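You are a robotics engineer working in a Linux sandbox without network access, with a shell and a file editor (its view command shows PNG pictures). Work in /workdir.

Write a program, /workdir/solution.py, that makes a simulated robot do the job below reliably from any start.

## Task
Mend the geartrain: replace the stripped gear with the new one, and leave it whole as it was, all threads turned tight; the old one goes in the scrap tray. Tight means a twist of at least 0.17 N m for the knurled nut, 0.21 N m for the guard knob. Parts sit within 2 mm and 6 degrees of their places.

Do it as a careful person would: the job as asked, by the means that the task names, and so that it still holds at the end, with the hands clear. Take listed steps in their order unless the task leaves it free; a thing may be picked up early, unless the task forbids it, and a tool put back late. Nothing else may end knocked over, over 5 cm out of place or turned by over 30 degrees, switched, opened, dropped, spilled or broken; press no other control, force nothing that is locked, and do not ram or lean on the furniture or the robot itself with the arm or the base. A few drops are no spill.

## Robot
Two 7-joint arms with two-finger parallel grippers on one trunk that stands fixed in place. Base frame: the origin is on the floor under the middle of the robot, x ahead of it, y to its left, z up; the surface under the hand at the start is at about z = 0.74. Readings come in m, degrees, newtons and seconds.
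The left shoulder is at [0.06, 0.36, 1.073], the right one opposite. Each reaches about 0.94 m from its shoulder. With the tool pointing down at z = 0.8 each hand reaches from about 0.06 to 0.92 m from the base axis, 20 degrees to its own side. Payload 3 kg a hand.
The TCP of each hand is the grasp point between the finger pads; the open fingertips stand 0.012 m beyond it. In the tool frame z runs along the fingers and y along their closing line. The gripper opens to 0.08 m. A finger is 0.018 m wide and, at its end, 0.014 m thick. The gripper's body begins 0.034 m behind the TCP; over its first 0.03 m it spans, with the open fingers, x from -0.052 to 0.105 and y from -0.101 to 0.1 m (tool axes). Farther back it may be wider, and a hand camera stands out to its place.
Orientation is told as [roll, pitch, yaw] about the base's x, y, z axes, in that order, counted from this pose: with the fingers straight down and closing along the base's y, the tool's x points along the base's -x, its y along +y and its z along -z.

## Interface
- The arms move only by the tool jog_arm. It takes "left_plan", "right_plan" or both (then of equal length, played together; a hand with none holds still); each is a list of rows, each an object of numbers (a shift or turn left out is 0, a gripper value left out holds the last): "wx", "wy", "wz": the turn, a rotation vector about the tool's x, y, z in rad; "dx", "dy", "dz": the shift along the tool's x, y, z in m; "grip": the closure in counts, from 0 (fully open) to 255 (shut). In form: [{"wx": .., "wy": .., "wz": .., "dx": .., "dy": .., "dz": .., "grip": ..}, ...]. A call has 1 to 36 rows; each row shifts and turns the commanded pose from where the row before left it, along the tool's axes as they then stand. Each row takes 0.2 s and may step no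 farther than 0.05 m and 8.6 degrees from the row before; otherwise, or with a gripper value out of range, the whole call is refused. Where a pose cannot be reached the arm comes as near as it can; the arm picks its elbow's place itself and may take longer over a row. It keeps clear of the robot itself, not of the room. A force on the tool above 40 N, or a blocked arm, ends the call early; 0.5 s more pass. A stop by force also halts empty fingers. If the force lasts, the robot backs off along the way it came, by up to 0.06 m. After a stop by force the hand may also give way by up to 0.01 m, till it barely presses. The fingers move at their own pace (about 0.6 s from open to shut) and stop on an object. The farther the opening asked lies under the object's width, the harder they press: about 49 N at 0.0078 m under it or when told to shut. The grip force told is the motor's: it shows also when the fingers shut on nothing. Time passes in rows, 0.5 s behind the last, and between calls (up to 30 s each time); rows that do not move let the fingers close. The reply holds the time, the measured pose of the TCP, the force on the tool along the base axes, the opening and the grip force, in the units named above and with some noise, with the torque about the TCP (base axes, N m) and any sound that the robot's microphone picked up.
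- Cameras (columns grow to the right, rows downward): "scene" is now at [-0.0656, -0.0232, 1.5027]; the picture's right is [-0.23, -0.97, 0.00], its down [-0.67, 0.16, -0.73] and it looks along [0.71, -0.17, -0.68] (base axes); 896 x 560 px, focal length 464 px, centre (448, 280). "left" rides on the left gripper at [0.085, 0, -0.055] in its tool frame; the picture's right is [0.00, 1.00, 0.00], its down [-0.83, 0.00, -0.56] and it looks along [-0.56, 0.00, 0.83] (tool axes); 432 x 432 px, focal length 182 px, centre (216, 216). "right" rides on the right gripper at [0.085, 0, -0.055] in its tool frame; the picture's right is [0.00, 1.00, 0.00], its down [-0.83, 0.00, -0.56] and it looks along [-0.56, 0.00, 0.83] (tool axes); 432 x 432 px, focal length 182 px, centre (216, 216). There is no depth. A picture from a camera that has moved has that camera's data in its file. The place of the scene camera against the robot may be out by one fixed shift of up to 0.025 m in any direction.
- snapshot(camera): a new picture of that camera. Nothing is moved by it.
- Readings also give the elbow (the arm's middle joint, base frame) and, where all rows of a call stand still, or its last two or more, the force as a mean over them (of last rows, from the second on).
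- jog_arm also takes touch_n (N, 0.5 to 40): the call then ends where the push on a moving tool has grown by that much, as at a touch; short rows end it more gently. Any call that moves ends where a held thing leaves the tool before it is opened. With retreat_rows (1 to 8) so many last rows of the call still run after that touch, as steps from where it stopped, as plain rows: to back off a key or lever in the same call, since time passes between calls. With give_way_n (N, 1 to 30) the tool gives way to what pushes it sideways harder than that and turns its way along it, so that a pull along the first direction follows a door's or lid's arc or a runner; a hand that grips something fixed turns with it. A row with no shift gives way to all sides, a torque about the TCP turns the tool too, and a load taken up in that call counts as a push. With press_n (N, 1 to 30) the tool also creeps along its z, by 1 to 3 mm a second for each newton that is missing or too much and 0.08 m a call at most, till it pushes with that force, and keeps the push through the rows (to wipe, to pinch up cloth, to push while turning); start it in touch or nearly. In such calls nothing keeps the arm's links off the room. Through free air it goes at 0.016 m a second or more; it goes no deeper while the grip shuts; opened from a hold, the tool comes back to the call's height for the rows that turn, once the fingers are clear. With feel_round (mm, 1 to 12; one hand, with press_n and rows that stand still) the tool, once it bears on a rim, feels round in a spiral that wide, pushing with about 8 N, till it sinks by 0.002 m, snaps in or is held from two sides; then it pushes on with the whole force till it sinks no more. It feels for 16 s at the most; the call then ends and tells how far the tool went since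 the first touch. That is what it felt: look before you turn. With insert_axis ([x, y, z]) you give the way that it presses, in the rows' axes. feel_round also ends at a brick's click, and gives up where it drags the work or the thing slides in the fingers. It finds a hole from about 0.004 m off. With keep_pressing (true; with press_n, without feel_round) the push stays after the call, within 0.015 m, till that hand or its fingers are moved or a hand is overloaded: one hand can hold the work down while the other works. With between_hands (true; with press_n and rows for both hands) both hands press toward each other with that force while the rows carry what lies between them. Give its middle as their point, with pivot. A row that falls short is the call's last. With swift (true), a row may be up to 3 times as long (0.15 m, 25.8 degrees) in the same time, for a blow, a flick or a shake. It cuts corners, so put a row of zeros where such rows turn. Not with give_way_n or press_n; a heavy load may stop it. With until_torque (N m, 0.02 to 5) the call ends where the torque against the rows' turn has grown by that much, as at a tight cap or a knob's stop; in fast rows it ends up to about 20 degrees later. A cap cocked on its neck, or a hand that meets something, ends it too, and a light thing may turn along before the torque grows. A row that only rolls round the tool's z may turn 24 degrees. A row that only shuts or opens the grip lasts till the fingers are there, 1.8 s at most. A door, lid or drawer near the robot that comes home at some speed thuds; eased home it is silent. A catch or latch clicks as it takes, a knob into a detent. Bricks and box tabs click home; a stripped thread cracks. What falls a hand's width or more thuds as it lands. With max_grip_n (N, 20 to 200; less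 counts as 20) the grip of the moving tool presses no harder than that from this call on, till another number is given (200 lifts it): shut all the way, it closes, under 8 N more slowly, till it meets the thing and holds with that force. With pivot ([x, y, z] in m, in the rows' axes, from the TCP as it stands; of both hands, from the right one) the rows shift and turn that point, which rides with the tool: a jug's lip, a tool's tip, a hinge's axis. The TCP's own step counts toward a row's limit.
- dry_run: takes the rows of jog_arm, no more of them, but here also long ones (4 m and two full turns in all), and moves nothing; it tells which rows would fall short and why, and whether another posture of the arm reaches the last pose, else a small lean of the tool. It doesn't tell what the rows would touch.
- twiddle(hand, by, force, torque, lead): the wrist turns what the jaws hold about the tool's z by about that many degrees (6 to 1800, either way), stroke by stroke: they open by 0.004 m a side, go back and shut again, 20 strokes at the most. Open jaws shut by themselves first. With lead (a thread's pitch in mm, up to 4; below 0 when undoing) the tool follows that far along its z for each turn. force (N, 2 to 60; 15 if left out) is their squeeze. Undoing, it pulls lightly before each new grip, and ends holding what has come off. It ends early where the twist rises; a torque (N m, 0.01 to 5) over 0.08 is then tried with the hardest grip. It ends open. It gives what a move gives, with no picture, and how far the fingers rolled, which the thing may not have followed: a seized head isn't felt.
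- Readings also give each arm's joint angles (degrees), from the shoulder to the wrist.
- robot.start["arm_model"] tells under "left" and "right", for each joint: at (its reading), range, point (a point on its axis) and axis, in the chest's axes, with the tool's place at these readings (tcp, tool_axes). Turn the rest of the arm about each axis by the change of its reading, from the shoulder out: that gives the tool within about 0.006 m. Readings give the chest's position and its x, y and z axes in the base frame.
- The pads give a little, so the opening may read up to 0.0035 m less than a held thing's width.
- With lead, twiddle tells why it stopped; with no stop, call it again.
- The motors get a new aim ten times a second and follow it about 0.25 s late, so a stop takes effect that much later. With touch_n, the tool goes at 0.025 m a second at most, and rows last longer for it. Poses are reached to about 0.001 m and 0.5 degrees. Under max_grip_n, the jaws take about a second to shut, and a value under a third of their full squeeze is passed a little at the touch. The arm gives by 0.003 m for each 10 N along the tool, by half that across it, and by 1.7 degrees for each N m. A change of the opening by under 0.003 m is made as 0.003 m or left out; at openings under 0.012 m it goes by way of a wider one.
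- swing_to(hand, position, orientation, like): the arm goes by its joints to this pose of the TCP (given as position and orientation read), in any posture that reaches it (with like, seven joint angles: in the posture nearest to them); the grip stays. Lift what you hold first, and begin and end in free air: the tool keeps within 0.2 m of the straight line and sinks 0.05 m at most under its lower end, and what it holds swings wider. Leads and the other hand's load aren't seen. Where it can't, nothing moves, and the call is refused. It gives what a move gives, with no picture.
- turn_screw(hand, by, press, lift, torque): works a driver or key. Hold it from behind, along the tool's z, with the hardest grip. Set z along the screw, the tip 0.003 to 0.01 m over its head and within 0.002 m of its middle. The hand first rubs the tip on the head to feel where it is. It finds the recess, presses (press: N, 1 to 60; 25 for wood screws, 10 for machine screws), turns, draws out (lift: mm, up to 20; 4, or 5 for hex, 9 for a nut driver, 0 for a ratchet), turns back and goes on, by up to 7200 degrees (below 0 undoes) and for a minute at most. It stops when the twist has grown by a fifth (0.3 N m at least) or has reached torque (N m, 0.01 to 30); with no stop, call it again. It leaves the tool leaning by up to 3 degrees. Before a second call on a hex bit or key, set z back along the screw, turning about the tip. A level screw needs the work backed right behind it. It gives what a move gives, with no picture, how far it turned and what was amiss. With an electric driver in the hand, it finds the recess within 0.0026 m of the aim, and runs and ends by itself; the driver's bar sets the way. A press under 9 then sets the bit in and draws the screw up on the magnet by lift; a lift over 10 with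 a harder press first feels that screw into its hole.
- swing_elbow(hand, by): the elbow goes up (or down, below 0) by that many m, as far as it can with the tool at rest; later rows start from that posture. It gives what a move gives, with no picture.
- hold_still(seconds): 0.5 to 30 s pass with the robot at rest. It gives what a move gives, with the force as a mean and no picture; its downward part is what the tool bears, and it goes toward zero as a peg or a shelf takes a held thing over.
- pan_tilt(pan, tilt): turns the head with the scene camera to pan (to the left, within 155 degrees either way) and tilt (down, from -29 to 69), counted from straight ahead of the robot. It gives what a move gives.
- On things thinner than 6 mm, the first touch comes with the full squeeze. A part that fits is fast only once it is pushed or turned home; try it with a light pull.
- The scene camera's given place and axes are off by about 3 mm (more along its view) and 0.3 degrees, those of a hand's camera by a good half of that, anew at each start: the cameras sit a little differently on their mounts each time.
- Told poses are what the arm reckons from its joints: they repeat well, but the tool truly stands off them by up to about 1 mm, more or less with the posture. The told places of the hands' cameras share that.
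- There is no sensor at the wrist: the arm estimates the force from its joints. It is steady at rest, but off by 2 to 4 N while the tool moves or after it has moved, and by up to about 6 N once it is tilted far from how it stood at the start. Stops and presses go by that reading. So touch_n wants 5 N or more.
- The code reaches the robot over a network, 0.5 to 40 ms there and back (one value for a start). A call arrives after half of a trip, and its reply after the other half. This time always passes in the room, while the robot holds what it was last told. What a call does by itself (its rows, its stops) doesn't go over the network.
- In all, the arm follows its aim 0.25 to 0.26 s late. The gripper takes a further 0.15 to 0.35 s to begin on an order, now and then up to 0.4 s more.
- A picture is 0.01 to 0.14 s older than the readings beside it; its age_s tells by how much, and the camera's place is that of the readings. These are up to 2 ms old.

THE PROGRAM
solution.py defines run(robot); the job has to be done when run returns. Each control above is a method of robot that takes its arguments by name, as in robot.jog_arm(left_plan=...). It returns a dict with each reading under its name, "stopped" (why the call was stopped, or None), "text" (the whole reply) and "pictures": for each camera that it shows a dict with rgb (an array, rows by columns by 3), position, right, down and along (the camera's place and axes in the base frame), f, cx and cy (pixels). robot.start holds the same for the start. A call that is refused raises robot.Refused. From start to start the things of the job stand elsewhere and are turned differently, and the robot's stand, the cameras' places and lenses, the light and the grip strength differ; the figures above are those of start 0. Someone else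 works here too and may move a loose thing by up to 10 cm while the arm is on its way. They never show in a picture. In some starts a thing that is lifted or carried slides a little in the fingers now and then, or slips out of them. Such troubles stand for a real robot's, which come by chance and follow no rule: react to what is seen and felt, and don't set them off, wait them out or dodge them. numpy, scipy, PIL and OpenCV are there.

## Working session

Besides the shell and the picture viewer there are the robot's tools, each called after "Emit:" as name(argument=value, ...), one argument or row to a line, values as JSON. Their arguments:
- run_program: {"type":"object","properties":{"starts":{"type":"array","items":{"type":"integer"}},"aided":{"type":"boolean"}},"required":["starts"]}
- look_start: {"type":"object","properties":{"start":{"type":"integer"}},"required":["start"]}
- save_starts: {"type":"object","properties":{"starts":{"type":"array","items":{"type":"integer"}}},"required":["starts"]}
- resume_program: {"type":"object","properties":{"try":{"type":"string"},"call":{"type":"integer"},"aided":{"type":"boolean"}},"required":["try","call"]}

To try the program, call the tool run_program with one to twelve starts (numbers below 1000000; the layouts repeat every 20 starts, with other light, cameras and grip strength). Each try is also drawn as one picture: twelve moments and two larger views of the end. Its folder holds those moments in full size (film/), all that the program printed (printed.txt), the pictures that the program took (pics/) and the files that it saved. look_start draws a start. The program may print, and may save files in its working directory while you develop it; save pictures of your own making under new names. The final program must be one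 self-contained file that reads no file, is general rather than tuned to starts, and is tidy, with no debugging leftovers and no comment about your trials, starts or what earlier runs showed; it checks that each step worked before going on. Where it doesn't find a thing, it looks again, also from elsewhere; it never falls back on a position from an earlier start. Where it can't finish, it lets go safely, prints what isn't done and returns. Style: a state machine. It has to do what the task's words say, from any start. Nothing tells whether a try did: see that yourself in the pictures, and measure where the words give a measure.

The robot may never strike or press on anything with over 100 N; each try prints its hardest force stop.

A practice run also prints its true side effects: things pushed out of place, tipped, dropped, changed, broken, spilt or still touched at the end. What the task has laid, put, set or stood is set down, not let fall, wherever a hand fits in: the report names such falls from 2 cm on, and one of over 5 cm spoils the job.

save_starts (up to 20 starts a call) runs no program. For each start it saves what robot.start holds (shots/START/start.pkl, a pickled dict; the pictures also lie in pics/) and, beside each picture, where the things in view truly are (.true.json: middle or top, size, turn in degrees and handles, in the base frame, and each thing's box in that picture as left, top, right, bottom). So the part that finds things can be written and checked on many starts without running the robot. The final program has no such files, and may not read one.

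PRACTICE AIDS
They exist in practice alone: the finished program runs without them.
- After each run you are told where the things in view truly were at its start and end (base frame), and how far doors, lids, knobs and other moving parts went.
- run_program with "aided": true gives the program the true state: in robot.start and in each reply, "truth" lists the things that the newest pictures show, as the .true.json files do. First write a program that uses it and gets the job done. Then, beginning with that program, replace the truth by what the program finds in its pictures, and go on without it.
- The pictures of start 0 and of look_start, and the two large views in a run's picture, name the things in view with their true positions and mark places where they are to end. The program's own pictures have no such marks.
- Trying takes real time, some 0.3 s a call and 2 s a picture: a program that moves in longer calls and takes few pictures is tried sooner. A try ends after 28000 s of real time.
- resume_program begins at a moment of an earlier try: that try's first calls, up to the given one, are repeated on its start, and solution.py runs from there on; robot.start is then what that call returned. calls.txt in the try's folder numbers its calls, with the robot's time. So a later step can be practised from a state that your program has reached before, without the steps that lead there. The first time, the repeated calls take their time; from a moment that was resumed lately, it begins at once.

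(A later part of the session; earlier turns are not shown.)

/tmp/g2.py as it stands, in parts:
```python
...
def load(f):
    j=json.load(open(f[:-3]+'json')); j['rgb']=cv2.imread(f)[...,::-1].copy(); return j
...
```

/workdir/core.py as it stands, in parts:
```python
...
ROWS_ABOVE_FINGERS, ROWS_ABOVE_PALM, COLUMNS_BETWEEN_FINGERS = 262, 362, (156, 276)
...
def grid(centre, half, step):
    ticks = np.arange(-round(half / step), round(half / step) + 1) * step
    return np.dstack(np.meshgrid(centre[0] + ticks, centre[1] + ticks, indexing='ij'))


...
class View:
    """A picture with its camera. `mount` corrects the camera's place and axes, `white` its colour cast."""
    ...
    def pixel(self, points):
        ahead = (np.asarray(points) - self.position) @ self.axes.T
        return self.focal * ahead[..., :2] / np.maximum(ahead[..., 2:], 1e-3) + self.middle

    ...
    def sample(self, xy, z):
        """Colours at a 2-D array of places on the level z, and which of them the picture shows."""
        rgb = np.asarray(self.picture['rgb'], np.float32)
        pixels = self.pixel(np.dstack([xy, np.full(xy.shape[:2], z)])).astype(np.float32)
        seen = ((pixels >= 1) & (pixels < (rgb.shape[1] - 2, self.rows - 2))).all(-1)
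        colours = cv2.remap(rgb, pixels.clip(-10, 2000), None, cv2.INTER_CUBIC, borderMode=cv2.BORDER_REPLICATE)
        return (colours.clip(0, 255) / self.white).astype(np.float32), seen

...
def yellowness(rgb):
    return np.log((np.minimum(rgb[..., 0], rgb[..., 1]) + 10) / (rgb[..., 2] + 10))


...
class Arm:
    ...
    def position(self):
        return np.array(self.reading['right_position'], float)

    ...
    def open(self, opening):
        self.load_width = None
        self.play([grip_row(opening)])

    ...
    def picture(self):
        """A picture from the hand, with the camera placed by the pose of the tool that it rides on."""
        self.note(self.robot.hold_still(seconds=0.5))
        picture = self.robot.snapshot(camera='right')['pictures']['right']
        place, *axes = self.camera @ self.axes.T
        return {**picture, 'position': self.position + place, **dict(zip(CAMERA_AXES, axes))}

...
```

```bash
cd /workdir; sed -n 300,432p part3.py; ls runs | tail -5; ls runs/049_start1 | head; ls runs/049_start1/pics | wc -l; cat /tmp/m.py
```

```text
        gear = Part('new gear', GEAR, None, bench.centre, 0.0)
        sightings = []
        for left, front in ((0, 0.09), (0.17, 0.07), (-0.2, 0.07), (-0.36, 0.03), (-0.17, -0.02), (0.15, -0.02)):
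            gear.xy = bench.at(left, front)
            view = self.look_over(gear.xy, 0.25)
            bench.add_view(view)
            self.note_tray(view, gear.xy)
            sightings += filter(None, [self.spot_part(view, gear, 0.22)])
            if left < 0 and sightings:
                break
        if not sightings:
            raise GiveUp('the new gear is nowhere to be seen')
        _, gear.xy = max(sightings, key=lambda sighting: sighting[0])
        bench.parts.append(gear)
        if not bench.tray:
            self.find_tray(bench.at(0.25, 0))
        bench.finish_map()
        return State.FEEL

    def feel(self):
        """Feel the height of the table; as something may lie under the fingers, two places have to agree on it."""
        arm, bench = self.arm, self.bench
        levels, touched = [], []
        for left in (0.08, -0.08, 0.2, -0.2, 0.0):
            spot, yaw = bench.free_spot(bench.parts[0], bench.at(left, 0.1), touched)
            touched.append(disc(spot, 0.06, 0))
            self.travel(spot, yaw)
            arm.open(0.02)
            arm.feel_down(min([TABLE_GUESS, *levels]) + FINGER_TIP - 0.001, touch_n=6, step=0.0006)
            levels.append(arm.position[2] - FINGER_TIP)
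            arm.move(spot, TABLE_GUESS + 0.06)
            lowest = [level for level in levels if level < min(levels) + 0.0015]
            if len(lowest) > 1:
                bench.table = np.mean(lowest)
                return State.MEASURE
        raise Trouble('the table could not be felt')

    def measure(self):
        """Fix the posts and the camera's mount from views of the knobs."""
        bench = self.bench
        right, left, guard = bench.parts[:3]
        self.arm.open(0.06)
        z, sightings = self.top(right), []
        for number, knob in ((1, left), (0, right)):
            low, high = wrist_range(knob.xy)
            close = self.grip_height(knob) + 0.03
            poses = [(knob.xy + 0.02 * unit(bench.facing), bench.facing, close + 0.07)]
            poses += [(knob.xy, yaw, close) for yaw in (high, (low + high) / 2, low)]
            for xy, yaw, height in poses:
                self.travel(xy, yaw, height)
                view = self.look(ROWS_ABOVE_PALM)
                found = self.ring_near(view, KNOB, knob.xy, z, 0.018)
                if found is not None:
                    sightings.append((view.picture, number, view.pixel(np.r_[found, z])))
        if len(sightings) < 6:
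            raise Trouble('the knobs did not show well')
        self.mount, posts = calibrate(sightings, bench.posts, z)
        bench.set_posts(posts)
        for part, home in zip((right, left, guard), (*bench.posts, bench.centre)):
            part.home = part.xy = home
        guard.angle = bench.angle
        self.guard_spot = bench.free_spot(guard, bench.at(0, PARKING_ROW))[0]
        return State.NEXT

    def next(self):
        if not self.errands:
            return State.INSPECT
        self.part = self.named(self.errands[0][0])
        return State.FETCH if self.part else State.IDENTIFY

    def identify(self):
        """With the guard off, find the shafts, and which of them bears the rusty, stripped gear."""
        bench = self.bench
        z = bench.table + SEAT[NUT] + NUT.height
        view = self.look_over(bench.centre + 0.01 * self.troubles * unit(bench.facing), 0.14)
        nuts = [fit_ring(view, NUT, xy, z) for _, xy in find_rings(view, NUT, bench.centre, z, 0.08, least=0.35)
                if abs(bench.local(xy)[1]) < 0.005]
        rust = [redness(view.colour(xy, (0.017, 0.019), bench.table + SEAT[GEAR] + TEETH_TOP)) for xy in nuts]
        if len(nuts) != 3 or max(rust) < 0.12:
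            raise Trouble('the stripped gear did not show')
        rough = nuts.pop(int(np.argmax(rust)))
        sightings = []
        low, high = wrist_range(rough)
        for yaw in (low + 180, low + 90, low):
            self.travel(rough, yaw, z + 0.032)
            sightings.append(self.ring_near(self.look(ROWS_ABOVE_PALM), NUT, rough, z, 0.004))
        shaft = np.mean([xy for xy in sightings if xy is not None] or [rough], axis=0)
        bench.shafts = [(xy, 2 * round((distance(xy, rough) / PITCH_RADIUS_PER_TOOTH - TEETH) / 2)) for xy in nuts]
        bench.parts += [Part(name, kind, shaft, shaft, SEAT[kind], mounted=True, rusty=kind is GEAR)
                        for name, kind in (('nut', NUT), ('collar', COLLAR), ('stripped gear', GEAR))]
        self.named('new gear').home = shaft
        return State.NEXT

    def fetch(self):
        """While the hand is still empty, look at where a gear is to go."""
        part = self.part
        if part.rusty:
            self.find_tray(self.bench.tray[0])
        elif part.kind is GEAR:
            self.read_mesh()
        return State.UNSCREW if part.mounted and part.kind in (NUT, KNOB) else State.PICK

    def read_mesh(self):
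        """Work out from the teeth of the two neighbours how the new gear has to be turned."""
        bench, home = self.bench, self.part.home
        view = self.look_over(home + 0.03 * unit(bench.facing), 0.12)
        wave = 0
        for xy, count in bench.shafts:
            tooth, plain = find_teeth(view, xy, bench.table + SEAT[GEAR] + TEETH_TOP, count)
            toward = bearing(xy - home)
            wave += plain * np.exp(1j * np.radians(180 - (tooth - toward - 180) * count + toward * TEETH))
        self.mesh_angle = np.degrees(np.angle(wave)) / TEETH

    def search(self):
        """Find a part that is not where it was, and choose how to take it from where it lies."""
        bench, part = self.bench, self.part
        kind = part.kind
        self.arm.open(FULL_OPENING)
        pose = self.find_part()
        alike_both_ways = len(kind.drums) == 1
        self.pose = pose = pose.flipped() if alike_both_ways and pose.axes[:, 2] @ self.top_side < 0 else pose
        part.xy, part.angle = pose.centre[:2], bearing(pose.axes[:, 0])
        part.foot = pose.centre[2] - kind.height / 2 - bench.table
        bench.strays = bench.strays[np.linalg.norm(bench.strays - part.xy, axis=1) > kind.radius + 0.025]
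        if part.rusty and part.foot < TRAY_TOP - 0.003 and inside(part.xy, *bench.tray, np.subtract(TRAY_HALF, 0.015)):
            return self.finish_errand()
        if pose.tilt < 12 and self.troubles % 4 != 3:
            play = 0.007 if kind is GUARD else 0.003
            if kind not in (NUT, KNOB) and distance(part.xy, part.home) < 0.004 and abs(part.foot - SEAT[kind]) < play:
                part.xy, part.foot, part.angle, part.mounted = part.home, SEAT[kind], bench.angle, True
                return State.FETCH
            if abs(part.foot) < play:
                part.foot = 0.0
047_start447
048_start443
049_start1
049_start13
049_start443
001_survey-_run_module_as_main.pkl
002_survey-_run_module_as_main.pkl
003_look_over-map-_run_module_as_main.pkl
004_look_over-map-_run_module_as_main.pkl
005_look_over-map-_run_module_as_main.pkl
006_measure-_run_module_as_main.pkl
007_measure-_run_module_as_main.pkl
008_measure-_run_module_as_main.pkl
009_measure-_run_module_as_main.pkl
010_measure-_run_module_as_main.pkl
374
import sys,glob,json,cv2,numpy as np
d=sys.argv[1]; a,b=int(sys.argv[2]),int(sys.argv[3]); cols=int(sys.argv[4]); sc=float(sys.argv[5]) if len(sys.argv)>5 else 0.7
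fs=[f for f in sorted(glob.glob(f'runs/{d}/pics/*_right.png')) if a<=int(f.split('/')[-1][:3])<=b]
ims=[]
for f in fs:
    im=cv2.resize(cv2.imread(f),None,fx=sc,fy=sc,interpolation=cv2.INTER_AREA); j=json.load(open(f[:-3]+'json'))
    cv2.putText(im,f.split('/')[-1][:3]+' '+str(np.round(j['position'],2).tolist()),(3,14),0,0.42,(0,255,255),1); ims.append(im)
while len(ims)%cols: ims.append(np.zeros_like(ims[0]))
cv2.imwrite('view/a.png',np.vstack([np.hstack(ims[i:i+cols]) for i in range(0,len(ims),cols)]))
```

```bash
cd /workdir; cat part1b.py
```

```text
# ------------------------------------------------------------------------------- parts in any attitude

@dataclass
class Pose:
    """How a part lies: the middle of its body, its own axes as columns, and how plainly it showed."""
    centre: np.ndarray
    axes: np.ndarray
    score: float = 1.0

    @property
    def tilt(self):
        return np.degrees(np.arccos(np.clip(self.axes[2, 2], -1, 1)))

    @property
    def flat(self):
        return abs(self.tilt - 90) > 78

    def points(self, kind):
        return self.centre + body_points(kind) @ self.axes.T

    def flipped(self):
        return Pose(self.centre, self.axes * (1, -1, -1), self.score)

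    def seen_from(self, position, axes):
        return Pose((self.centre - position) @ axes, axes.T @ self.axes)


def edge_field(view, spread):
    """The picture's edges at twice its size, as complex numbers of twice their direction, without the open hand's."""
    rgb = cv2.resize(np.asarray(view.picture['rgb'], np.float32), None, fx=2, fy=2, interpolation=cv2.INTER_CUBIC)
    gy, gx = np.gradient(cv2.GaussianBlur(np.log(rgb.clip(0) + 15), (0, 0), 1.0), 0.5, axis=(0, 1))
    field = ((gx + 1j * gy) ** 2).sum(-1) / ((gx ** 2 + gy ** 2).sum(-1) + 0.002)
    left, right = COLUMNS_BETWEEN_FINGERS
    field[2 * ROWS_ABOVE_PALM:] = field[2 * ROWS_ABOVE_FINGERS:, :2 * left] = field[2 * ROWS_ABOVE_FINGERS:, 2 * right:] = 0
    return (ndimage.gaussian_filter(field.real, spread) + 1j * ndimage.gaussian_filter(field.imag, spread)).astype(np.complex64)


@functools.cache
def edge_pieces(kind):
    """Short pieces of a round part's edges, for a viewer in its x-z plane: both ends, and which lie on a toothed face."""
    def circle(radius, z, count):
        points = np.c_[polar((0, 0), radius, count), np.full(count, z)]
        return np.stack([points, np.roll(points, -1, 0)], 1)

    pieces, on_face = [circle(kind.bore, z, 10) for z in (0, kind.height)], []
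    for radius, bottom, top in kind.drums:
        if radius > 2 * kind.rim:
            on_face = [circle(radius, z, 30)[:, :1] * ((0.93, 0.93, 1), (1.07, 1.07, 1)) for z in (bottom, top)]
            pieces.append(circle(1.09 * radius, (bottom + top) / 2, 30)[:, :1] + np.outer((-0.002, 0.002), UP))
        else:
            flanks = [np.c_[np.zeros(4), np.full(4, side), np.linspace(bottom, top, 4)] for side in (radius, -radius)]
            pieces += [circle(radius, z, 20) for z in (bottom, top)] + [np.stack([f[:-1], f[1:]], 1) for f in flanks]
    ends = np.vstack(pieces + on_face)
    return ends, np.arange(len(ends)) >= len(np.vstack(pieces))


def outlines(kind, centre, axes, camera):
    """The edge pieces of a round part at `centre` for each of the axes, and how well (0 to 1) the camera sees them."""
    (pieces, on_face), sight = edge_pieces(kind), normalised(camera - centre)
    frames = frames_about(axes, sight)
    rays = pieces.mean(1)[None, :, None] + (sight @ frames)[:, None, None] * np.arange(0.001, 0.04, 0.0025)[:, None]
    reach, z = np.hypot(rays[..., 0], rays[..., 1]), rays[..., 2]
    hidden = [(reach < radius + (0.002 if radius > 2 * kind.rim else -0.0003)) & (z > bottom + 0.0001) & (z < top - 0.0001)
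              for radius, bottom, top in kind.drums]
    shown = ~np.any(hidden, axis=(0, 3)) * np.where(on_face, abs(axes @ sight)[:, None], 1)
    return centre + np.einsum('pek,ajk->apej', pieces - (0, 0, kind.height / 2), frames), shown


def agreement(views, fields, kind, centre, axes, shifts):
    """How well the pictures' edges follow a round part's outline, for each of the axes and each shift of its centre."""
    total, lengths = 0, 0
    for view, field in zip(views, fields):
        ends, shown = outlines(kind, centre, axes, view.position)
        pixels = 2 * view.pixel(ends) + 0.5
        run = (pixels[:, :, 1] - pixels[:, :, 0]) @ (1, 1j) + 1e-9
        length = abs(run) * distance(view.position, centre) * shown
        weights = (-(run.conj() / abs(run)) ** 2 * length).astype(np.complex64)
        index = (np.round(pixels.mean(2)) @ (1, field.shape[1])).astype(np.int32)
        moved = (np.round(2 * (view.pixel(centre + shifts) - view.pixel(centre))) @ (1, field.shape[1])).astype(np.int32)
        total = total + (weights[:, None] @ field.take(index[:, :, None] + moved, mode='clip'))[:, 0].real
        lengths = lengths + length.sum(1)[:, None]
    return total / np.sqrt(lengths * lengths.mean())


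def find_round_poses(views, kind, tiles, known, table):
    """The likeliest poses of a round part within the tiles, above the table and off the known places, best first."""
    coarse, fine = ([edge_field(view, spread) for view in views] for spread in (2.0, 0.8))
    busy = np.sort([ndimage.map_coordinates(ndimage.maximum_filter(abs(field), 25), 2 * view.pixel(tiles).T[::-1], order=0)
                    for view, field in zip(views, coarse)], axis=0)[1]
    axes, shifts, guesses = sphere(100)[:50 * len(kind.drums)], cube(TILE / 2 - 0.0015, 0.003), []
    depths = depth_below(body_points(kind), frames_about(axes, UP))
    for tile in tiles[busy > 0.4]:
        scores = agreement(views, coarse, kind, tile, axes, shifts)
        scores[depths[:, None] > tile[2] + shifts[:, 2] - table + 0.004] = -1
        scores[:, np.linalg.norm((tile + shifts)[:, None] - known, axis=-1).min(1) < 0.009] = -1
        for _ in range(2):
            i, j = np.unravel_index(scores.argmax(), scores.shape)
            guesses.append((scores[i, j], tile + shifts[j], axes[i]))
            scores[axes @ axes[i] > 0.5] = -1
    poses = []
    for _, centre, axis in sorted(guesses, key=lambda guess: -guess[0])[:30]:
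        for step, spread, fields in ((0.0012, 0.25, coarse), (0.0008, 0.15, fine), (0.0004, 0.06, fine)):
            axes, shifts = normalised(axis + spread * np.vstack([np.zeros(3), sphere(24)])), cube(2 * step, step)
            scores = agreement(views, fields, kind, centre, axes, shifts)
            i, j = np.unravel_index(scores.argmax(), scores.shape)
            centre, axis = centre + shifts[j], axes[i]
        if np.linalg.norm(centre - known, axis=1).min() > 0.006:
            poses.append(Pose(centre, frames_about(axis, UP), scores.max() / kind.match))
    return sorted(poses, key=lambda pose: -pose.score)


def body_colour(views, kind, pose):
    """The typical colour of a round part, and its brightness against the pictures as a whole."""
    points = pose.centre + np.c_[polar((0, 0), 0.7 * kind.rim, 16), np.zeros(16)] @ pose.axes.T
    colours = [cv2.remap(np.asarray(view.picture['rgb'], np.float32), view.pixel(points)[None].astype(np.float32), None,
                         cv2.INTER_LINEAR)[0] / view.white for view in views]
    colour = np.median(np.vstack(colours), axis=0)
    return colour, colour.mean() / np.median([view.picture['rgb'][:view.rows] for view in views])


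def yellow_patches(views, near, z):
    """Middles and directions of the large patches on the level z that most of the views show yellow."""
    xy = grid(near, 0.27, 0.003)
    yellow = np.mean([(yellowness(rgb) > 0.2) & seen for rgb, seen in (view.sample(xy, z) for view in views)], axis=0) > 0.4
    return [bounding_box(patch)[:2] for patch in blobs(yellow, xy) if len(patch) > 150]


def find_guard_pose(views, centre, angle):
    """The pose that best lays the guard's plate over the pale yellow of the pictures and its handle over the deep yellow."""
    def rim(grown):
        length, width = np.add(GUARD_HALF, grown)
        return [(side * x, side * y, 0) for side in (-1, 1) for x, y in
                [(x, width) for x in np.linspace(-0.1, 0.1, 12)] + [(length, y) for y in np.linspace(-0.018, 0.018, 4)]]

    handle = [(x, y, z) for x in (-0.018, 0, 0.018) for y in (-0.005, 0.005) for z in (0.0065, 0.0215)]
    groups = ((rim(-0.003), 0.35, 0), (rim(-0.014), 0.15, 0), (rim(0.005), -0.25, 0), (handle, 0.25, 1))
    points = np.vstack([group for group, _, _ in groups])
    weights, layers = np.vstack([[(weight / len(group), layer)] * len(group) for group, weight, layer in groups]).T
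    masks = []
    for view in views:
        tint = cv2.GaussianBlur(yellowness(view.picture['rgb'][:view.rows] / view.white), (0, 0), 1.0)
        masks.append(np.clip([(tint - 0.15) / 0.1, (tint - 0.85) / 0.2], -1, 1))

    def turned(tries):
        return Rotation.from_euler('xyz', tries[..., 3:], degrees=True).as_matrix()

    def overlap(tries):
        world = tries[:, None, :3] + points @ turned(tries).transpose(0, 2, 1)
        return np.mean([ndimage.map_coordinates(mask, np.broadcast_arrays(layers, *np.moveaxis(view.pixel(world), -1, 0)[::-1]),
                                                order=1) @ weights for view, mask in zip(views, masks)], axis=0)

    random, poses = np.random.default_rng(0), []
    for roll in range(-135, 181, 45):
        best = np.r_[centre, roll, 0, angle][None]
        for spread in np.geomspace(1, 0.02, 25):
            steps = spread * random.normal(size=(200, 6)) * (0.025, 0.025, 0.025, 25, 12, 15)
            tries = np.vstack([best, random.choice(best, 200) + steps])
            scores = overlap(tries)
            best = tries[np.argsort(-scores)[:10]]
        poses.append(Pose(best[0, :3], turned(best[0]), scores.max() / GUARD.match))
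    return max(poses, key=lambda pose: pose.score)


def grips(kind, pose, facing):
    """The ways to grip a part, as (middle, closing line, width, skew); a skew grip turns the part as the fingers close."""
    along, across, axis = pose.axes.T
    if kind is GUARD:
        handle = pose.centre + HANDLE_TOP / 2 * axis
        ways = [(handle, across, 2 * HANDLE_HALF[1], 0), (handle, along, 2 * HANDLE_HALF[0], 0)] if axis[2] > -0.4 else []
        if abs(axis[2]) < 0.82:
            upper_edge = pose.centre + np.sign(across[2]) * (GUARD_HALF[1] - 0.004) * across
            for rise in np.clip(axis[2], -0.42, 0.42) * np.array([1, 0.5, 0]):
                line = np.r_[normalised(axis[:2]) * np.sqrt(1 - rise ** 2), rise]
                ways.append((upper_edge, line, 0.014, 0.1 + 0.3 * abs(axis[2] - rise)))
    else:
        lines = [np.r_[unit(facing + turn), 0] for turn in range(0, 180, 5)]
        lines += [line for line in unit(np.arange(0, 180, 10)).T @ (along, across) if abs(line[2]) > 0.1]
        ways = []
        for (radius, bottom, top), line in itertools.product([drum for drum in kind.drums if drum[0] > 0.01], lines):
            middle = pose.centre + (bottom + top - kind.height) / 2 * axis
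            points = pose.points(kind)
            if radius < max(kind.drums)[0]:
                points = points[(points - middle) @ axis > (bottom - top) / 2 + 0.001]
            span, slant = (points - middle) @ line, abs(line @ axis)
            ways.append((middle + (span.max() + span.min()) / 2 * line, line, np.ptp(span), min(slant, np.sqrt(1 - slant ** 2))))
    return [(middle, side * line, *rest) for middle, line, *rest in ways for side in (1, -1) if abs(line[2]) < 0.45]


@functools.cache
def release_slants():
    """Slants of the tool, its axes at each, and how far the shut hand then reaches below its TCP."""
    slants = np.array(list(itertools.product(range(-30, 31, 10), range(-35, 61, 5))), float)
    axes = read_axes(np.c_[slants, np.zeros(len(slants))])
    return slants, axes, depth_below(hand_points(0.0), axes)


def releases(kind, held):
    """Ways to let go of a part that lies in the hand as `held`: (cost, slant, height of the TCP), best first.

    The part is to end upright or near enough to settle so; the hand's body limits how low a slanted hand can go.
    """
    slants, axes, hand_depths = release_slants()
    tilts = np.degrees(np.arccos(np.clip(axes[:, 2] @ held.axes[:, 2], -1, 1)))
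    depths = depth_below(held.points(kind), axes)
    falls = np.maximum(0.0, hand_depths + 0.001 - depths)
    heights = depths + falls + axes[:, 2] @ held.centre
    costs = np.maximum(tilts - 25, 0) + 0.3 * tilts + 600 * heights + abs(slants) @ (0.4, 0.05)
    return [(costs[k], slants[k], depths[k] + falls[k]) for k in np.argsort(costs)[:30] if falls[k] < 0.012]
```

```bash
cd /workdir; ls runs/049_start1/pics/*.pkl 2>/dev/null | head -3; ls runs/049_start1/*.pkl | sed -n '30,90p' | xargs -n1 basename | cut -c1-70 | tr '\n' ' '; grep -n "match\|^NUT\|^GEAR\|^COLLAR\|^KNOB" part1.py; grep -n "def fits_pose" -A16 part2.py; grep -n "def tiles" -A16 part2.py
```

```text
030_look_over-is_scrapped-scrap.pkl 031_look_over-read_mesh-fetch.pkl 032_sight-pick-_run_module_as_main.pkl 033_sight-pick-_run_module_as_main.pkl 034_seen_in_hand-lift_off-pick.pkl 035_seen_in_hand-check_hold-fit.pkl 036_sight-park-_run_module_as_main.pkl 037_look_over-read_mesh-fetch.pkl 038_sight-pick-_run_module_as_main.pkl 039_sight-pick-_run_module_as_main.pkl 040_seen_in_hand-lift_off-pick.pkl 041_look_over-look_round-likely_places.pkl 042_look_over-look_round-likely_places.pkl 043_look_over-look_round-likely_places.pkl 044_look_over-look_round-examine.pkl 045_look_over-look_round-examine.pkl 046_look_over-look_round-examine.pkl 047_look_over-look_round-examine.pkl 048_sight-pick-_run_module_as_main.pkl 049_sight-pick-_run_module_as_main.pkl 050_seen_in_hand-lift_off-pick.pkl 051_seen_in_hand-check_hold-fit.pkl 052_sight-pick-_run_module_as_main.pkl 053_sight-pick-_run_module_as_main.pkl 054_seen_in_hand-lift_off-pick.pkl 055_seen_in_hand-check_hold-fit.pkl 056_sight-pick-_run_module_as_main.pkl 057_sight-pick-_run_module_as_main.pkl 058_seen_in_hand-lift_off-pick.pkl 059_look_over-look_round-likely_places.pkl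 060_look_over-look_round-likely_places.pkl 061_look_over-look_round-likely_places.pkl 062_look_over-look_round-examine.pkl 063_look_over-look_round-examine.pkl 064_look_over-look_round-examine.pkl 065_look_over-look_round-examine.pkl 066_look_over-look_round-likely_places.pkl 067_look_over-look_round-likely_places.pkl 068_look_over-look_round-likely_places.pkl 069_look_over-look_round-examine.pkl 070_look_over-look_round-examine.pkl 071_look_over-look_round-examine.pkl 072_look_over-look_round-examine.pkl 073_look_over-look_round-examine.pkl 074_look_over-look_round-examine.pkl 075_look_over-look_round-examine.pkl 076_look_over-look_round-examine.pkl 077_look_over-look_round-examine.pkl 078_look_over-look_round-examine.pkl 079_look_over-look_round-examine.pkl 080_look_over-look_round-examine.pkl 081_look_over-look_round-examine.pkl 082_look_over-look_round-examine.pkl 083_look_over-look_round-examine.pkl 084_look_over-look_round-examine.pkl 085_look_over-look_round-examine.pkl 086_look_over-look_round-examine.pkl 087_look_over-look_round-examine.pkl 088_look_over-look_round-examine.pkl 089_look_over-look_round-examine.pkl 090_look_over-look_round-examine.pkl 22:    A round part is a stack of drums (radius, bottom, top). In plain view, its outline scores about `match`.
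30:    match: float
34:KNOB = Kind(height=0.019, radius=0.015, rim=0.0128, bore=0.0041, width=0.0288, hold=0.015, match=0.67,
36:NUT = Kind(height=0.013, radius=0.012, rim=0.0111, bore=0.0043, width=0.0217, hold=0.014, match=0.85,
38:COLLAR = Kind(height=0.008, radius=0.012, rim=0.0120, bore=0.0043, width=0.0229, hold=0.0138, match=0.75,
40:GEAR = Kind(height=0.022, radius=0.028, rim=0.0128, bore=0.0069, width=0.0253, hold=0.025, match=0.56,
42:GUARD = Kind(height=0.005, radius=0.029, rim=0.0290, bore=0.0048, width=0.0136, hold=0.020, match=0.65)
213:    def fits_pose(self, views, pose):
214-        """Whether the body that shows in that pose can be this part: the knobs are black, collar and new gear bright."""
215-        colour, brightness = body_colour(views, self.kind, pose)
216-        return self.has_colour(colour) and (self.kind is NUT or self.rusty or (brightness < 0.42) == (self.kind is KNOB))
217-
218-
219-def inside(xy, centre, angle, half):
220-    return bool(np.all(abs(np.array([unit(angle), unit(angle + 90)]) @ (xy - centre)) < half))
221-
222-
223-class Bench:
224-    """What is known of the table and the things on it."""
225-    CELL = 0.002
226-
227-    def __init__(self, knob_places):
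228-        self.table = TABLE_GUESS
229-        self.parts = []
325:    def tiles(self, place, apart_from):
326-        """Middles of the cubes round a place in which the middle of a lost part can lie."""
327-        return np.array([np.r_[xy, z] for xy in grid(place, 2 * TILE, TILE).reshape(-1, 2)
328-                         for z in np.arange(self.table + 0.012 + PLATE_TOP * inside(xy, self.centre, self.angle, PLATE_HALF),
329-                                            self.highest(xy, 0.035, apart_from) + 0.04, TILE)])
330-
331-    def suspects(self, views, part, near):
332-        """Places where a lost round part may lie: first what newly covers the table, then the things on it."""
333-        shown = [bare_table(view, self.cells, self.table) for view in views]
334-        covered = np.sum([seen for _, seen in shown], axis=0) >= 2
335-        covered &= self.bare & ~np.any([large_patches(bare, 750) for bare, _ in shown], axis=0)
336-        loose = [other for other in self.parts if other is not part and not other.mounted]
337-        covered &= self.room_about([other.points(0) for other in loose] + [slab(*self.tray, TRAY_HALF, 0)]) > 0.008
338-        self.strays = self.cells[large_patches(ndimage.binary_opening(covered, np.ones((3, 3))), 20)]
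339-        places, left = [], self.strays
340-        while len(left):
341-            first = left[np.linalg.norm(left - near, axis=1).argmin()]
```

```bash
cd /workdir; python3 /tmp/m.py 049_start1 69 72 4 1.0; sed -n 18,45p part1.py; sed -n 195,217p part2.py; cat dev.py | head -70; cat standtest.py
```

```text
@dataclass(frozen=True)
class Kind:
    """Shape of a part. Its top face is a ring from bore to rim; it is gripped with the TCP `hold` above its foot.

    A round part is a stack of drums (radius, bottom, top). In plain view, its outline scores about `match`.
    """
    height: float
    radius: float
    rim: float
    bore: float
    width: float
    hold: float
    match: float
    drums: tuple = ()


KNOB = Kind(height=0.019, radius=0.015, rim=0.0128, bore=0.0041, width=0.0288, hold=0.015, match=0.67,
            drums=((0.009, 0, 0.006), (0.0142, 0.006, 0.018)))
NUT = Kind(height=0.013, radius=0.012, rim=0.0111, bore=0.0043, width=0.0217, hold=0.014, match=0.85,
           drums=((0.0113, 0, 0.013),))
COLLAR = Kind(height=0.008, radius=0.012, rim=0.0120, bore=0.0043, width=0.0229, hold=0.0138, match=0.75,
              drums=((0.012, 0, 0.008),))
GEAR = Kind(height=0.022, radius=0.028, rim=0.0128, bore=0.0069, width=0.0253, hold=0.025, match=0.56,
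            drums=((0.026, 0, 0.010), (0.0128, 0.010, 0.022)))
GUARD = Kind(height=0.005, radius=0.029, rim=0.0290, bore=0.0048, width=0.0136, hold=0.020, match=0.65)

# The geartrain. Heights count from the table.
PLATE_HALF, PLATE_TOP = (0.124, 0.045), 0.016
        axes = Rotation.from_euler('z', self.angle, degrees=True).as_matrix()
        return Pose(np.r_[self.xy, table + self.foot + self.kind.height / 2], axes)

    def has_colour(self, rgb):
        if self.kind is NUT:
            return yellowness(rgb) > 0.2
        if self.rusty:
            return 0.1 < redness(rgb) < 0.62 and yellowness(rgb) < 0.4
        return abs(redness(rgb)) < 0.15 and abs(yellowness(rgb)) < 0.3

    def fits_ring(self, view, xy, z):
        """Whether the ring at xy can be this part's top face; faint teeth do for a gear that is just where it was."""
        kind = self.kind
        least = 0.12 if self.rusty or distance(xy, self.xy) < 0.003 else 0.25
        if kind is GEAR and find_teeth(view, xy, z - GEAR.height + TEETH_TOP, TEETH)[1] < least:
            return False
        return self.has_colour(view.colour(xy, np.linspace(kind.bore, kind.rim, 7)[2:5], z))

    def fits_pose(self, views, pose):
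        """Whether the body that shows in that pose can be this part: the knobs are black, collar and new gear bright."""
        colour, brightness = body_colour(views, self.kind, pose)
        return self.has_colour(colour) and (self.kind is NUT or self.rusty or (brightness < 0.42) == (self.kind is KNOB))



# ======================= DEV HOOKS =======================
import pickle, sys, traceback
_LOG = open('log.txt', 'w')
def log(*a): print(*a, file=_LOG, flush=True)
def _who(n=4):
    f = sys._getframe(2); out = []
    while f and len(out) < n:
        if f.f_code.co_name not in ('play', 'picture', 'look', 'run', '<lambda>', 'follow', '_w', '<module>', '_run_code', '<listcomp>'): out.append(f.f_code.co_name)
        f = f.f_back
    return '<'.join(out[:n])
class _Robot:
    def __init__(s, r): s.r = r; s.start = r.start; s.Refused = r.Refused; s.k = 0; s.job = None; s.n = 0
    def __getattr__(s, name):
        def call(**k):
            l = getattr(s.r, name)(**k); s.n += 1
            if name == 'hold_still': return l
            if name == 'snapshot':
                s.last_truth = l.get('truth'); s.k += 1; j = s.job; l = {**j.arm.reading, **l}; tag = getattr(j, 'tag', None) or _who(3).replace('<', '-')
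                pic = dict(l['pictures'][k['camera']])
                if k['camera'] == 'right':
                    c = j.arm.camera @ j.arm.axes.T; pic.update(position=j.arm.position + c[0], right=c[1], down=c[2], along=c[3])
                pic['rgb'] = cv2.imencode('.png', np.asarray(pic['rgb']))[1].tobytes()
                pickle.dump(dict(pic=pic, truth=l.get('truth'), p=np.array(l['right_position']), R=read_axes(l['right_orientation']), w=l['right_gripper_width'], mount=j.mount, white=j.white,
                                 part=j.part and dict(name=j.part.name, xy=j.part.xy, foot=j.part.foot, angle=j.part.angle, held=j.part.held), table=j.bench and j.bench.table), open('%03d_%s.pkl' % (s.k, tag), 'wb'))
                log(s.n, 'PIC', s.k, tag, 't', l['time'])
                if l.get('truth') and j.part:
                    key = {KNOB: 'guard knob', NUT: 'knurled nut', COLLAR: 'thrust collar', GUARD: 'gear guard', GEAR: j.part.name}[j.part.kind]
                    t = [x for x in l['truth'] if x['name'] == key]
                    if t:
                        t = min(t, key=lambda x: distance(x['centre'], l['right_position'])); log('     TRUE', key, t['centre'], t['yaw'], t['tilt'])
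                return l
            ex = [x for x in l['text'].split('\n') if not x.startswith(('left', 'right', 'time', 'chest', 'head', 'stop'))]
            st = (l['stopped'] or '').replace('the force on the tool ', '').replace(' (right hand)', '')[:75]
            log(s.n, _who(3), 't', l['time'], 'p', l['right_position'], 'o', l['right_orientation'], 'F', l['right_wrist_force'], 'Tz', l['right_ft_torque'][2], 'w', l['right_gripper_width'], 'g', l['right_grip_force'],
                {a: b for a, b in k.items() if 'plan' not in a} or '', st, ex or '')
            return l
        return call
def _trace(cls, name):
    f = getattr(cls, name)
    def _w(*a, **k):
        r = f(*a, **k); log('   >', name, np.round(r, 4).tolist() if isinstance(r, np.ndarray) else str(r)[:150]); return r
    setattr(cls, name, _w)
for _n in ('seen_in_hand', 'spot_part', 'ring_near', 'after', 'sits_home', 'stands_twist', 'note_tray'): _trace(Job, _n)
for _n in ('best_yaw', 'free_spot'): _trace(Bench, _n) if _n == 'free_spot' else None
def _pose(p): return 'c %s axis %s tilt %.0f score %.2f' % (p.centre.round(4).tolist(), p.axes[:, 2].round(2).tolist(), p.tilt, p.score)
def _fancy(cls, name, fmt):
    f = getattr(cls, name)
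    def _w(*a, **k):
        import time; t = time.process_time(); r = f(*a, **k); log('   >>', name, fmt(r), 'cpu %.1f' % (time.process_time() - t)); return r
    setattr(cls, name, _w)
def _ori(ax): return Rotation.from_matrix(ax @ TOOL_DOWN.T).as_euler('xyz', degrees=True).round(0).tolist()
_fancy(Job, 'likely_places', lambda r: np.round(r, 3).tolist())
_fancy(Job, 'examine', lambda r: [_pose(p) for p in r[:2]])
_fancy(Job, 'find_part', _pose)
_fancy(Job, 'pick_yaw', lambda r: np.round(r, 4).tolist())
_fancy(Bench, 'plan_grip', lambda r: 'p %s o %s w %.4f' % (r[0].round(4).tolist(), _ori(r[1]), r[2]))
_fancy(Bench, 'plan_release', lambda r: 'p %s o %s' % (r[0].round(4).tolist(), _ori(r[1])))
def _state(name):
    f = getattr(Job, name)
    def _w(self):
        log('== STATE', name, self.part and self.part.name)
        r = f(self)
        if name == 'measure': log('   table', self.bench.table, 'mount', self.mount.round(4), 'posts', np.round(self.bench.posts, 4).tolist(), 'tray', self.bench.tray)
        if name == 'identify': log('   shaft', self.named('nut').home.round(4), self.bench.shafts)
        if name == 'map': np.savez_compressed('map.npz', bare=self.bench.bare, seen=self.bench.seen, clutter=self.bench.clutter, centre=self.bench.centre)
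        return r
    setattr(Job, name, _w)
for _s in State:


# ======================= STAND TEST =======================
_fit = Job.fit
def _fit2(self):
    if self.part.kind is NUT and not hasattr(self, 'flipped'):
        self.flipped = True
        self.travel(self.bench.at(self.bench.local(self.arm.aim[:2])[0], 0.1), self.arm.yaw)
        self.grasp, self.askew = self.grasp.flipped(), True
        raise Trouble('(flip it)')
    return _fit(self)
Job.fit = _fit2Traceback (most recent call last):
  File "/tmp/m.py", line 9, in <module>
    cv2.imwrite('view/a.png',np.vstack([np.hstack(ims[i:i+cols]) for i in range(0,len(ims),cols)]))
                             ~~~~~~~~~^^^^^^^^^^^^^^^^^^^^^^^^^^^^^^^^^^^^^^^^^^^^^^^^^^^^^^^^^^^^
    return _nx.concatenate(arrs, 0, dtype=dtype, casting=casting)
           ~~~~~~~~~~~~~~~^^^^^^^^^^^^^^^^^^^^^^^^^^^^^^^^^^^^^^^
ValueError: need at least one array to concatenate
```

View /workdir/view/a.png

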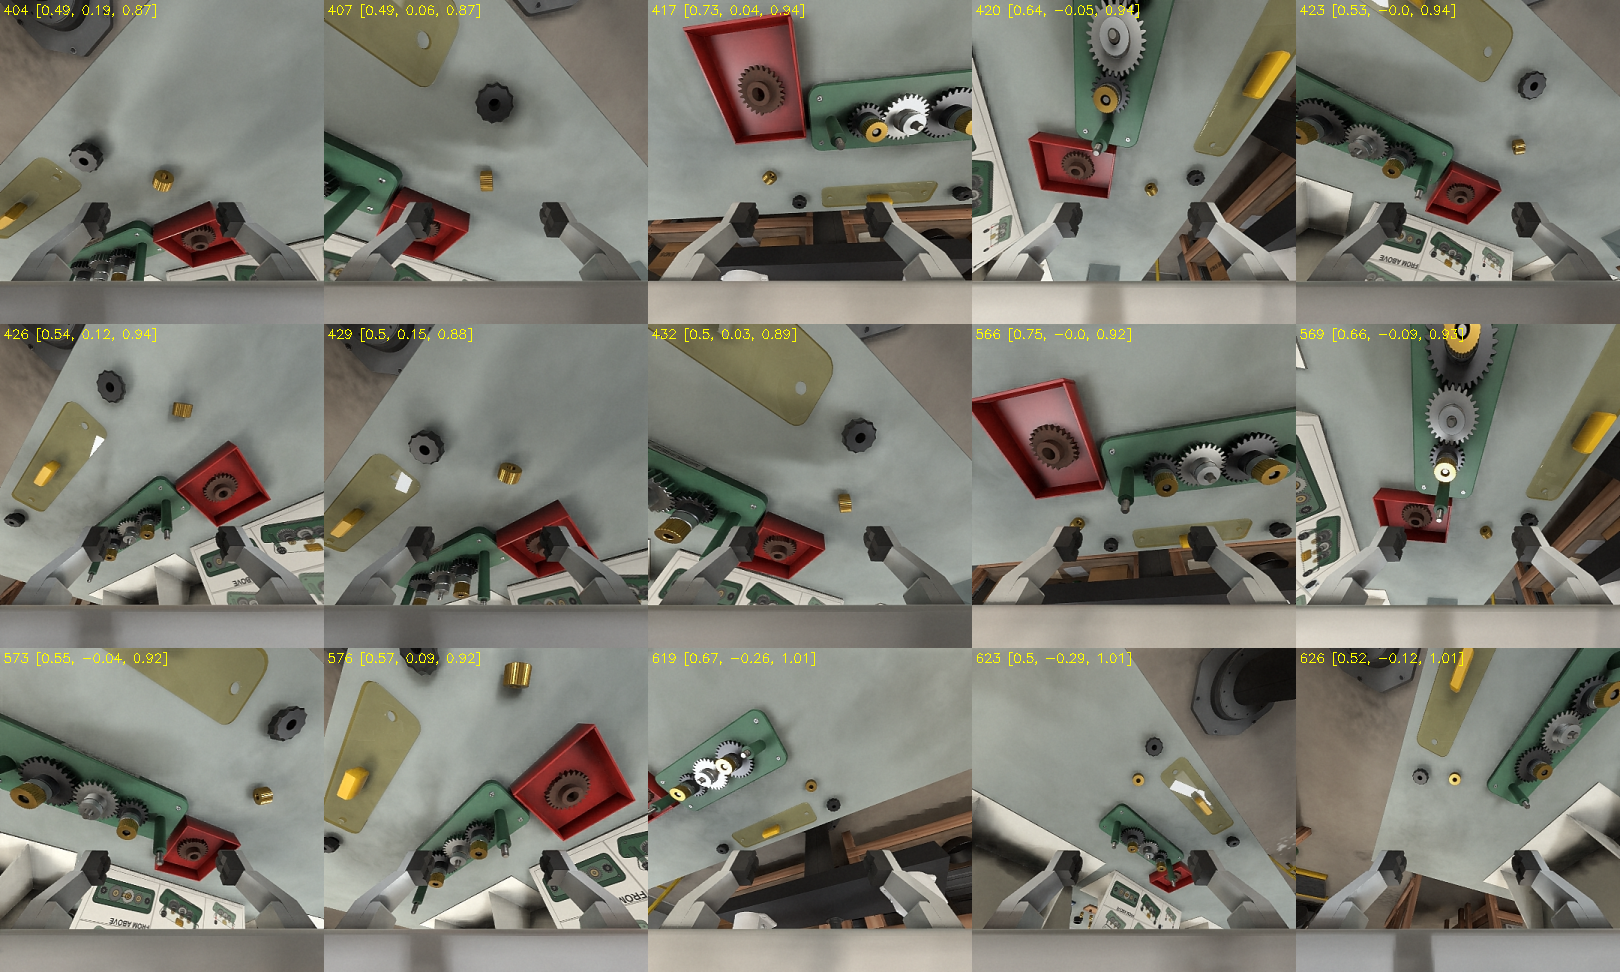

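```bash
cd /workdir; cat > /tmp/n.py <<'E'
import sys,glob,pickle,cv2,numpy as np
sys.path.insert(0,'/workdir')
from core import *
d=sys.argv[1]; a,b=int(sys.argv[2]),int(sys.argv[3]); c=np.array(eval(sys.argv[4]))
views=[]
for f in sorted(glob.glob(f'runs/{d}/*.pkl')):
    k=int(f.split('/')[-1][:3])
    if a<=k<=b:
        o=pickle.load(open(f,'rb')); pic=o['pic']; pic['rgb']=cv2.imdecode(np.frombuffer(pic['rgb'],np.uint8),1)
        views.append(View(pic,o['mount'],o['white'],ROWS_ABOVE_FINGERS)); table=o['table']
ims=[];ims2=[]
for v in views:
    im=np.asarray(v.picture['rgb'])[...,::-1].copy(); ims.append(im)
    u=v.pixel(c); M=np.array([[6,0,216-6*u[0]],[0,6,216-6*u[1]]],float)
    ims2.append(cv2.warpAffine(im,M,(432,432),flags=cv2.INTER_CUBIC))
cv2.imwrite('view/a.png',np.vstack([np.hstack(ims),np.hstack(ims2)]))
print(table,[v.position.round(3) for v in views])
E
export OMP_NUM_THREADS=1; python3 /tmp/n.py 049_start1 69 72 "[0.483,0.224,0.751]"; grep -n -i "nut" runs/049_start1/*.txt | grep -v log.txt | cut -c1-250 | tail -8; ls runs/049_start1 | grep -v pkl
```

```text
0.74 [array([0.388, 0.27 , 0.873]), array([0.412, 0.148, 0.872]), array([0.539, 0.135, 0.873]), array([0.586, 0.25 , 0.873])]
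runs/049_start1/printed.txt:3:Fit the nut: (flip it).
runs/049_start1/printed.txt:4:Stopped, because the nut is nowhere to be seen. Not done: fit the nut, fit the guard, fit the right knob, fit the left knob.
calls.txt
film
film.png
log.txt
map.npz
pics
printed.txt
solution.py
```

View /workdir/view/a.png

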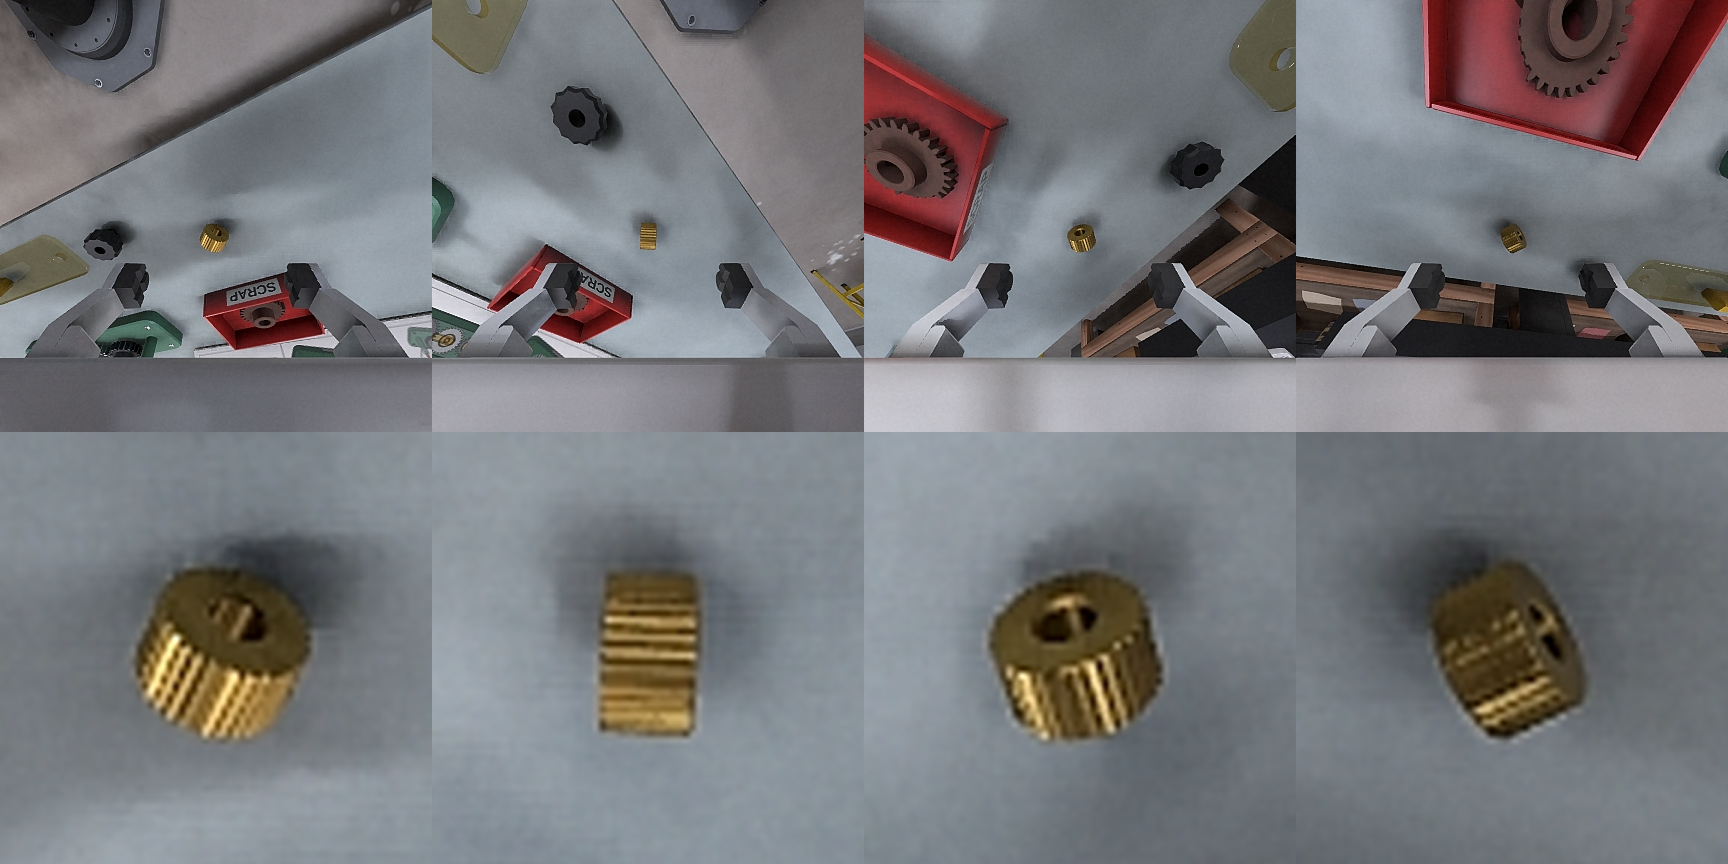

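```bash
cd /workdir; cat > /tmp/gather.py <<'E'
import sys,glob,pickle,cv2,numpy as np,os,re
sys.path.insert(0,'/workdir')
from core import *
cases=[]
for d in sorted(glob.glob('runs/*')):
    fs=[f for f in sorted(glob.glob(d+'/*examine*.pkl'))]
    if not fs: continue
    grp=[]
    for f in fs:
        o=pickle.load(open(f,'rb'))
        if not o['part'] or o['part']['name']!='nut': grp=[]; continue
        k=int(os.path.basename(f)[:3])
        if grp and k!=grp[-1][0]+1: grp=[]
        grp.append((k,o))
        if len(grp)==4:
            views=[]
            for _,o in grp:
                pic=dict(o['pic']); pic['rgb']=cv2.imdecode(np.frombuffer(pic['rgb'],np.uint8),1)
                views.append(View(pic,o['mount'],o['white'],ROWS_ABOVE_FINGERS))
            ps=np.array([o['p'] for _,o in grp])
            t=[x for _,o in grp for x in (o.get('truth') or []) if x['name']=='knurled nut']
            cases.append(dict(run=d[5:],k=grp[0][0],views=views,ps=ps,table=o['table'],truth=t,xy=o['part']['xy']))
            grp=[]
pickle.dump(cases,open('/tmp/nutcases.pkl','wb'))
from collections import Counter
print(len(cases),Counter(c['run'] for c in cases))
E
export OMP_NUM_THREADS=1; python3 /tmp/gather.py; grep -n "def yellowness" -A8 part1.py; grep -n "TILE" part1.py; grep -n "def turning_place" -A8 part2.py;  grep -n "def known_middles" -A8 part2.py
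```

```text
133 Counter({'049_start1': 27, '049_start13': 17, '022_start222': 12, '020_start214': 10, '022_start212': 9, '018_start206': 8, '018_start203': 7, '022_start224': 7, '018_start210': 5, '022_start221': 5, '019_start215': 4, '017_start47': 2, '018_start201': 2, '018_start211': 2, '020_start200': 2, '030_start315': 2, '030_start317': 2, '038_start1': 2, '049_start443': 2, '018_start202': 1, '018_start205': 1, '019_start219': 1, '020_start217': 1, '024_start301': 1, '037_start3': 1})
273:def yellowness(rgb):
274-    return np.log((np.minimum(rgb[..., 0], rgb[..., 1]) + 10) / (rgb[..., 2] + 10))
275-
276-
277-def blobs(mask, xy):
278-    """The connected patches of a mask as arrays of places, largest first."""
279-    labels, _ = ndimage.label(ndimage.binary_opening(mask))
280-    sizes = np.bincount(labels.ravel())[1:]
281-    return [xy[labels == k + 1] for k in np.argsort(-sizes)[:5]]
57:# A lost part is looked for in cubes of the size TILE, and taken with the fingers GRIP_ROOM wider than it is.
58:TILE, GRIP_ROOM = 0.021, 0.014
310:    def turning_place(self, xy):
311-        """The place nearest to xy over which the upright hand can turn all round."""
312-        left, front = self.local(xy)
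313-        outward = self.at(left, max(front, BACK_LINE + 0.14)) - SHOULDER
314-        return SHOULDER + outward * min(1.0, (REACH - 0.03) / np.linalg.norm(outward))
315-
316-    def known_middles(self, apart_from):
317-        """Places along the axes of the round things other than the given part."""
318-        middles = [np.r_[part.xy, self.table + part.foot + level] for part in self.parts
316:    def known_middles(self, apart_from):
317-        """Places along the axes of the round things other than the given part."""
318-        middles = [np.r_[part.xy, self.table + part.foot + level] for part in self.parts
319-                   if part.kind is not GUARD and part is not apart_from
320-                   for level in np.linspace(0.004, part.kind.height - 0.004, 4)]
321-        shafts = [xy for xy, _ in self.shafts] or [self.at(left, 0) for left in np.arange(-0.07, 0.07, 0.007)]
322-        levels = self.table + np.arange(0.024, 0.06, 0.005)
323-        return np.array(middles + [np.r_[xy, z] for xy in shafts + self.posts for z in levels])
324-
```

```bash
cd /workdir; cat > /tmp/try.py <<'E'
import sys,pickle,cv2,numpy as np
sys.path.insert(0,'/workdir')
import core
from core import *
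cases=pickle.load(open('/tmp/nutcases.pkl','rb'))
# cases in which something deep yellow and small shows near the looked-at place
def deep(view): return yellowness(np.asarray(view.picture['rgb'],np.float32)/view.white)
sel=[]
for c in cases:
    place=c['ps'][:,:2].mean(0); best=None
    for z in np.arange(0.747,0.83,0.005):
        xy=grid(place,0.06,0.002)
        m=np.min([yellowness(v.sample(xy,z)[0]) for v in c['views']],axis=0)
        m=ndimage.uniform_filter(m,7); k=np.unravel_index(m.argmax(),m.shape)
        if best is None or m[k]>best[0]: best=(m[k],np.r_[xy[k],z])
    c['y'],c['at']=best
    if best[0]>0.55: sel.append(c)
print(len(sel))
pickle.dump(sel,open('/tmp/nutsel.pkl','wb'))
ims=[]
for i,c in enumerate(sel):
    v=c['views'][1]; u=v.pixel(c['at']); M=np.array([[2.5,0,70-2.5*u[0]],[0,2.5,70-2.5*u[1]]],float)
    im=cv2.warpAffine(np.asarray(v.picture['rgb'])[...,::-1].copy(),M,(140,140),flags=cv2.INTER_CUBIC)
    cv2.putText(im,f"{i} z{c['at'][2]:.3f}",(2,12),0,0.42,(255,255,255),1); ims.append(im)
while len(ims)%10: ims.append(np.zeros_like(ims[0]))
cv2.imwrite('view/a.png',np.vstack([np.hstack(ims[i:i+10]) for i in range(0,len(ims),10)]))
E
export OMP_NUM_THREADS=1; python3 /tmp/try.py
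```

```text
6
```

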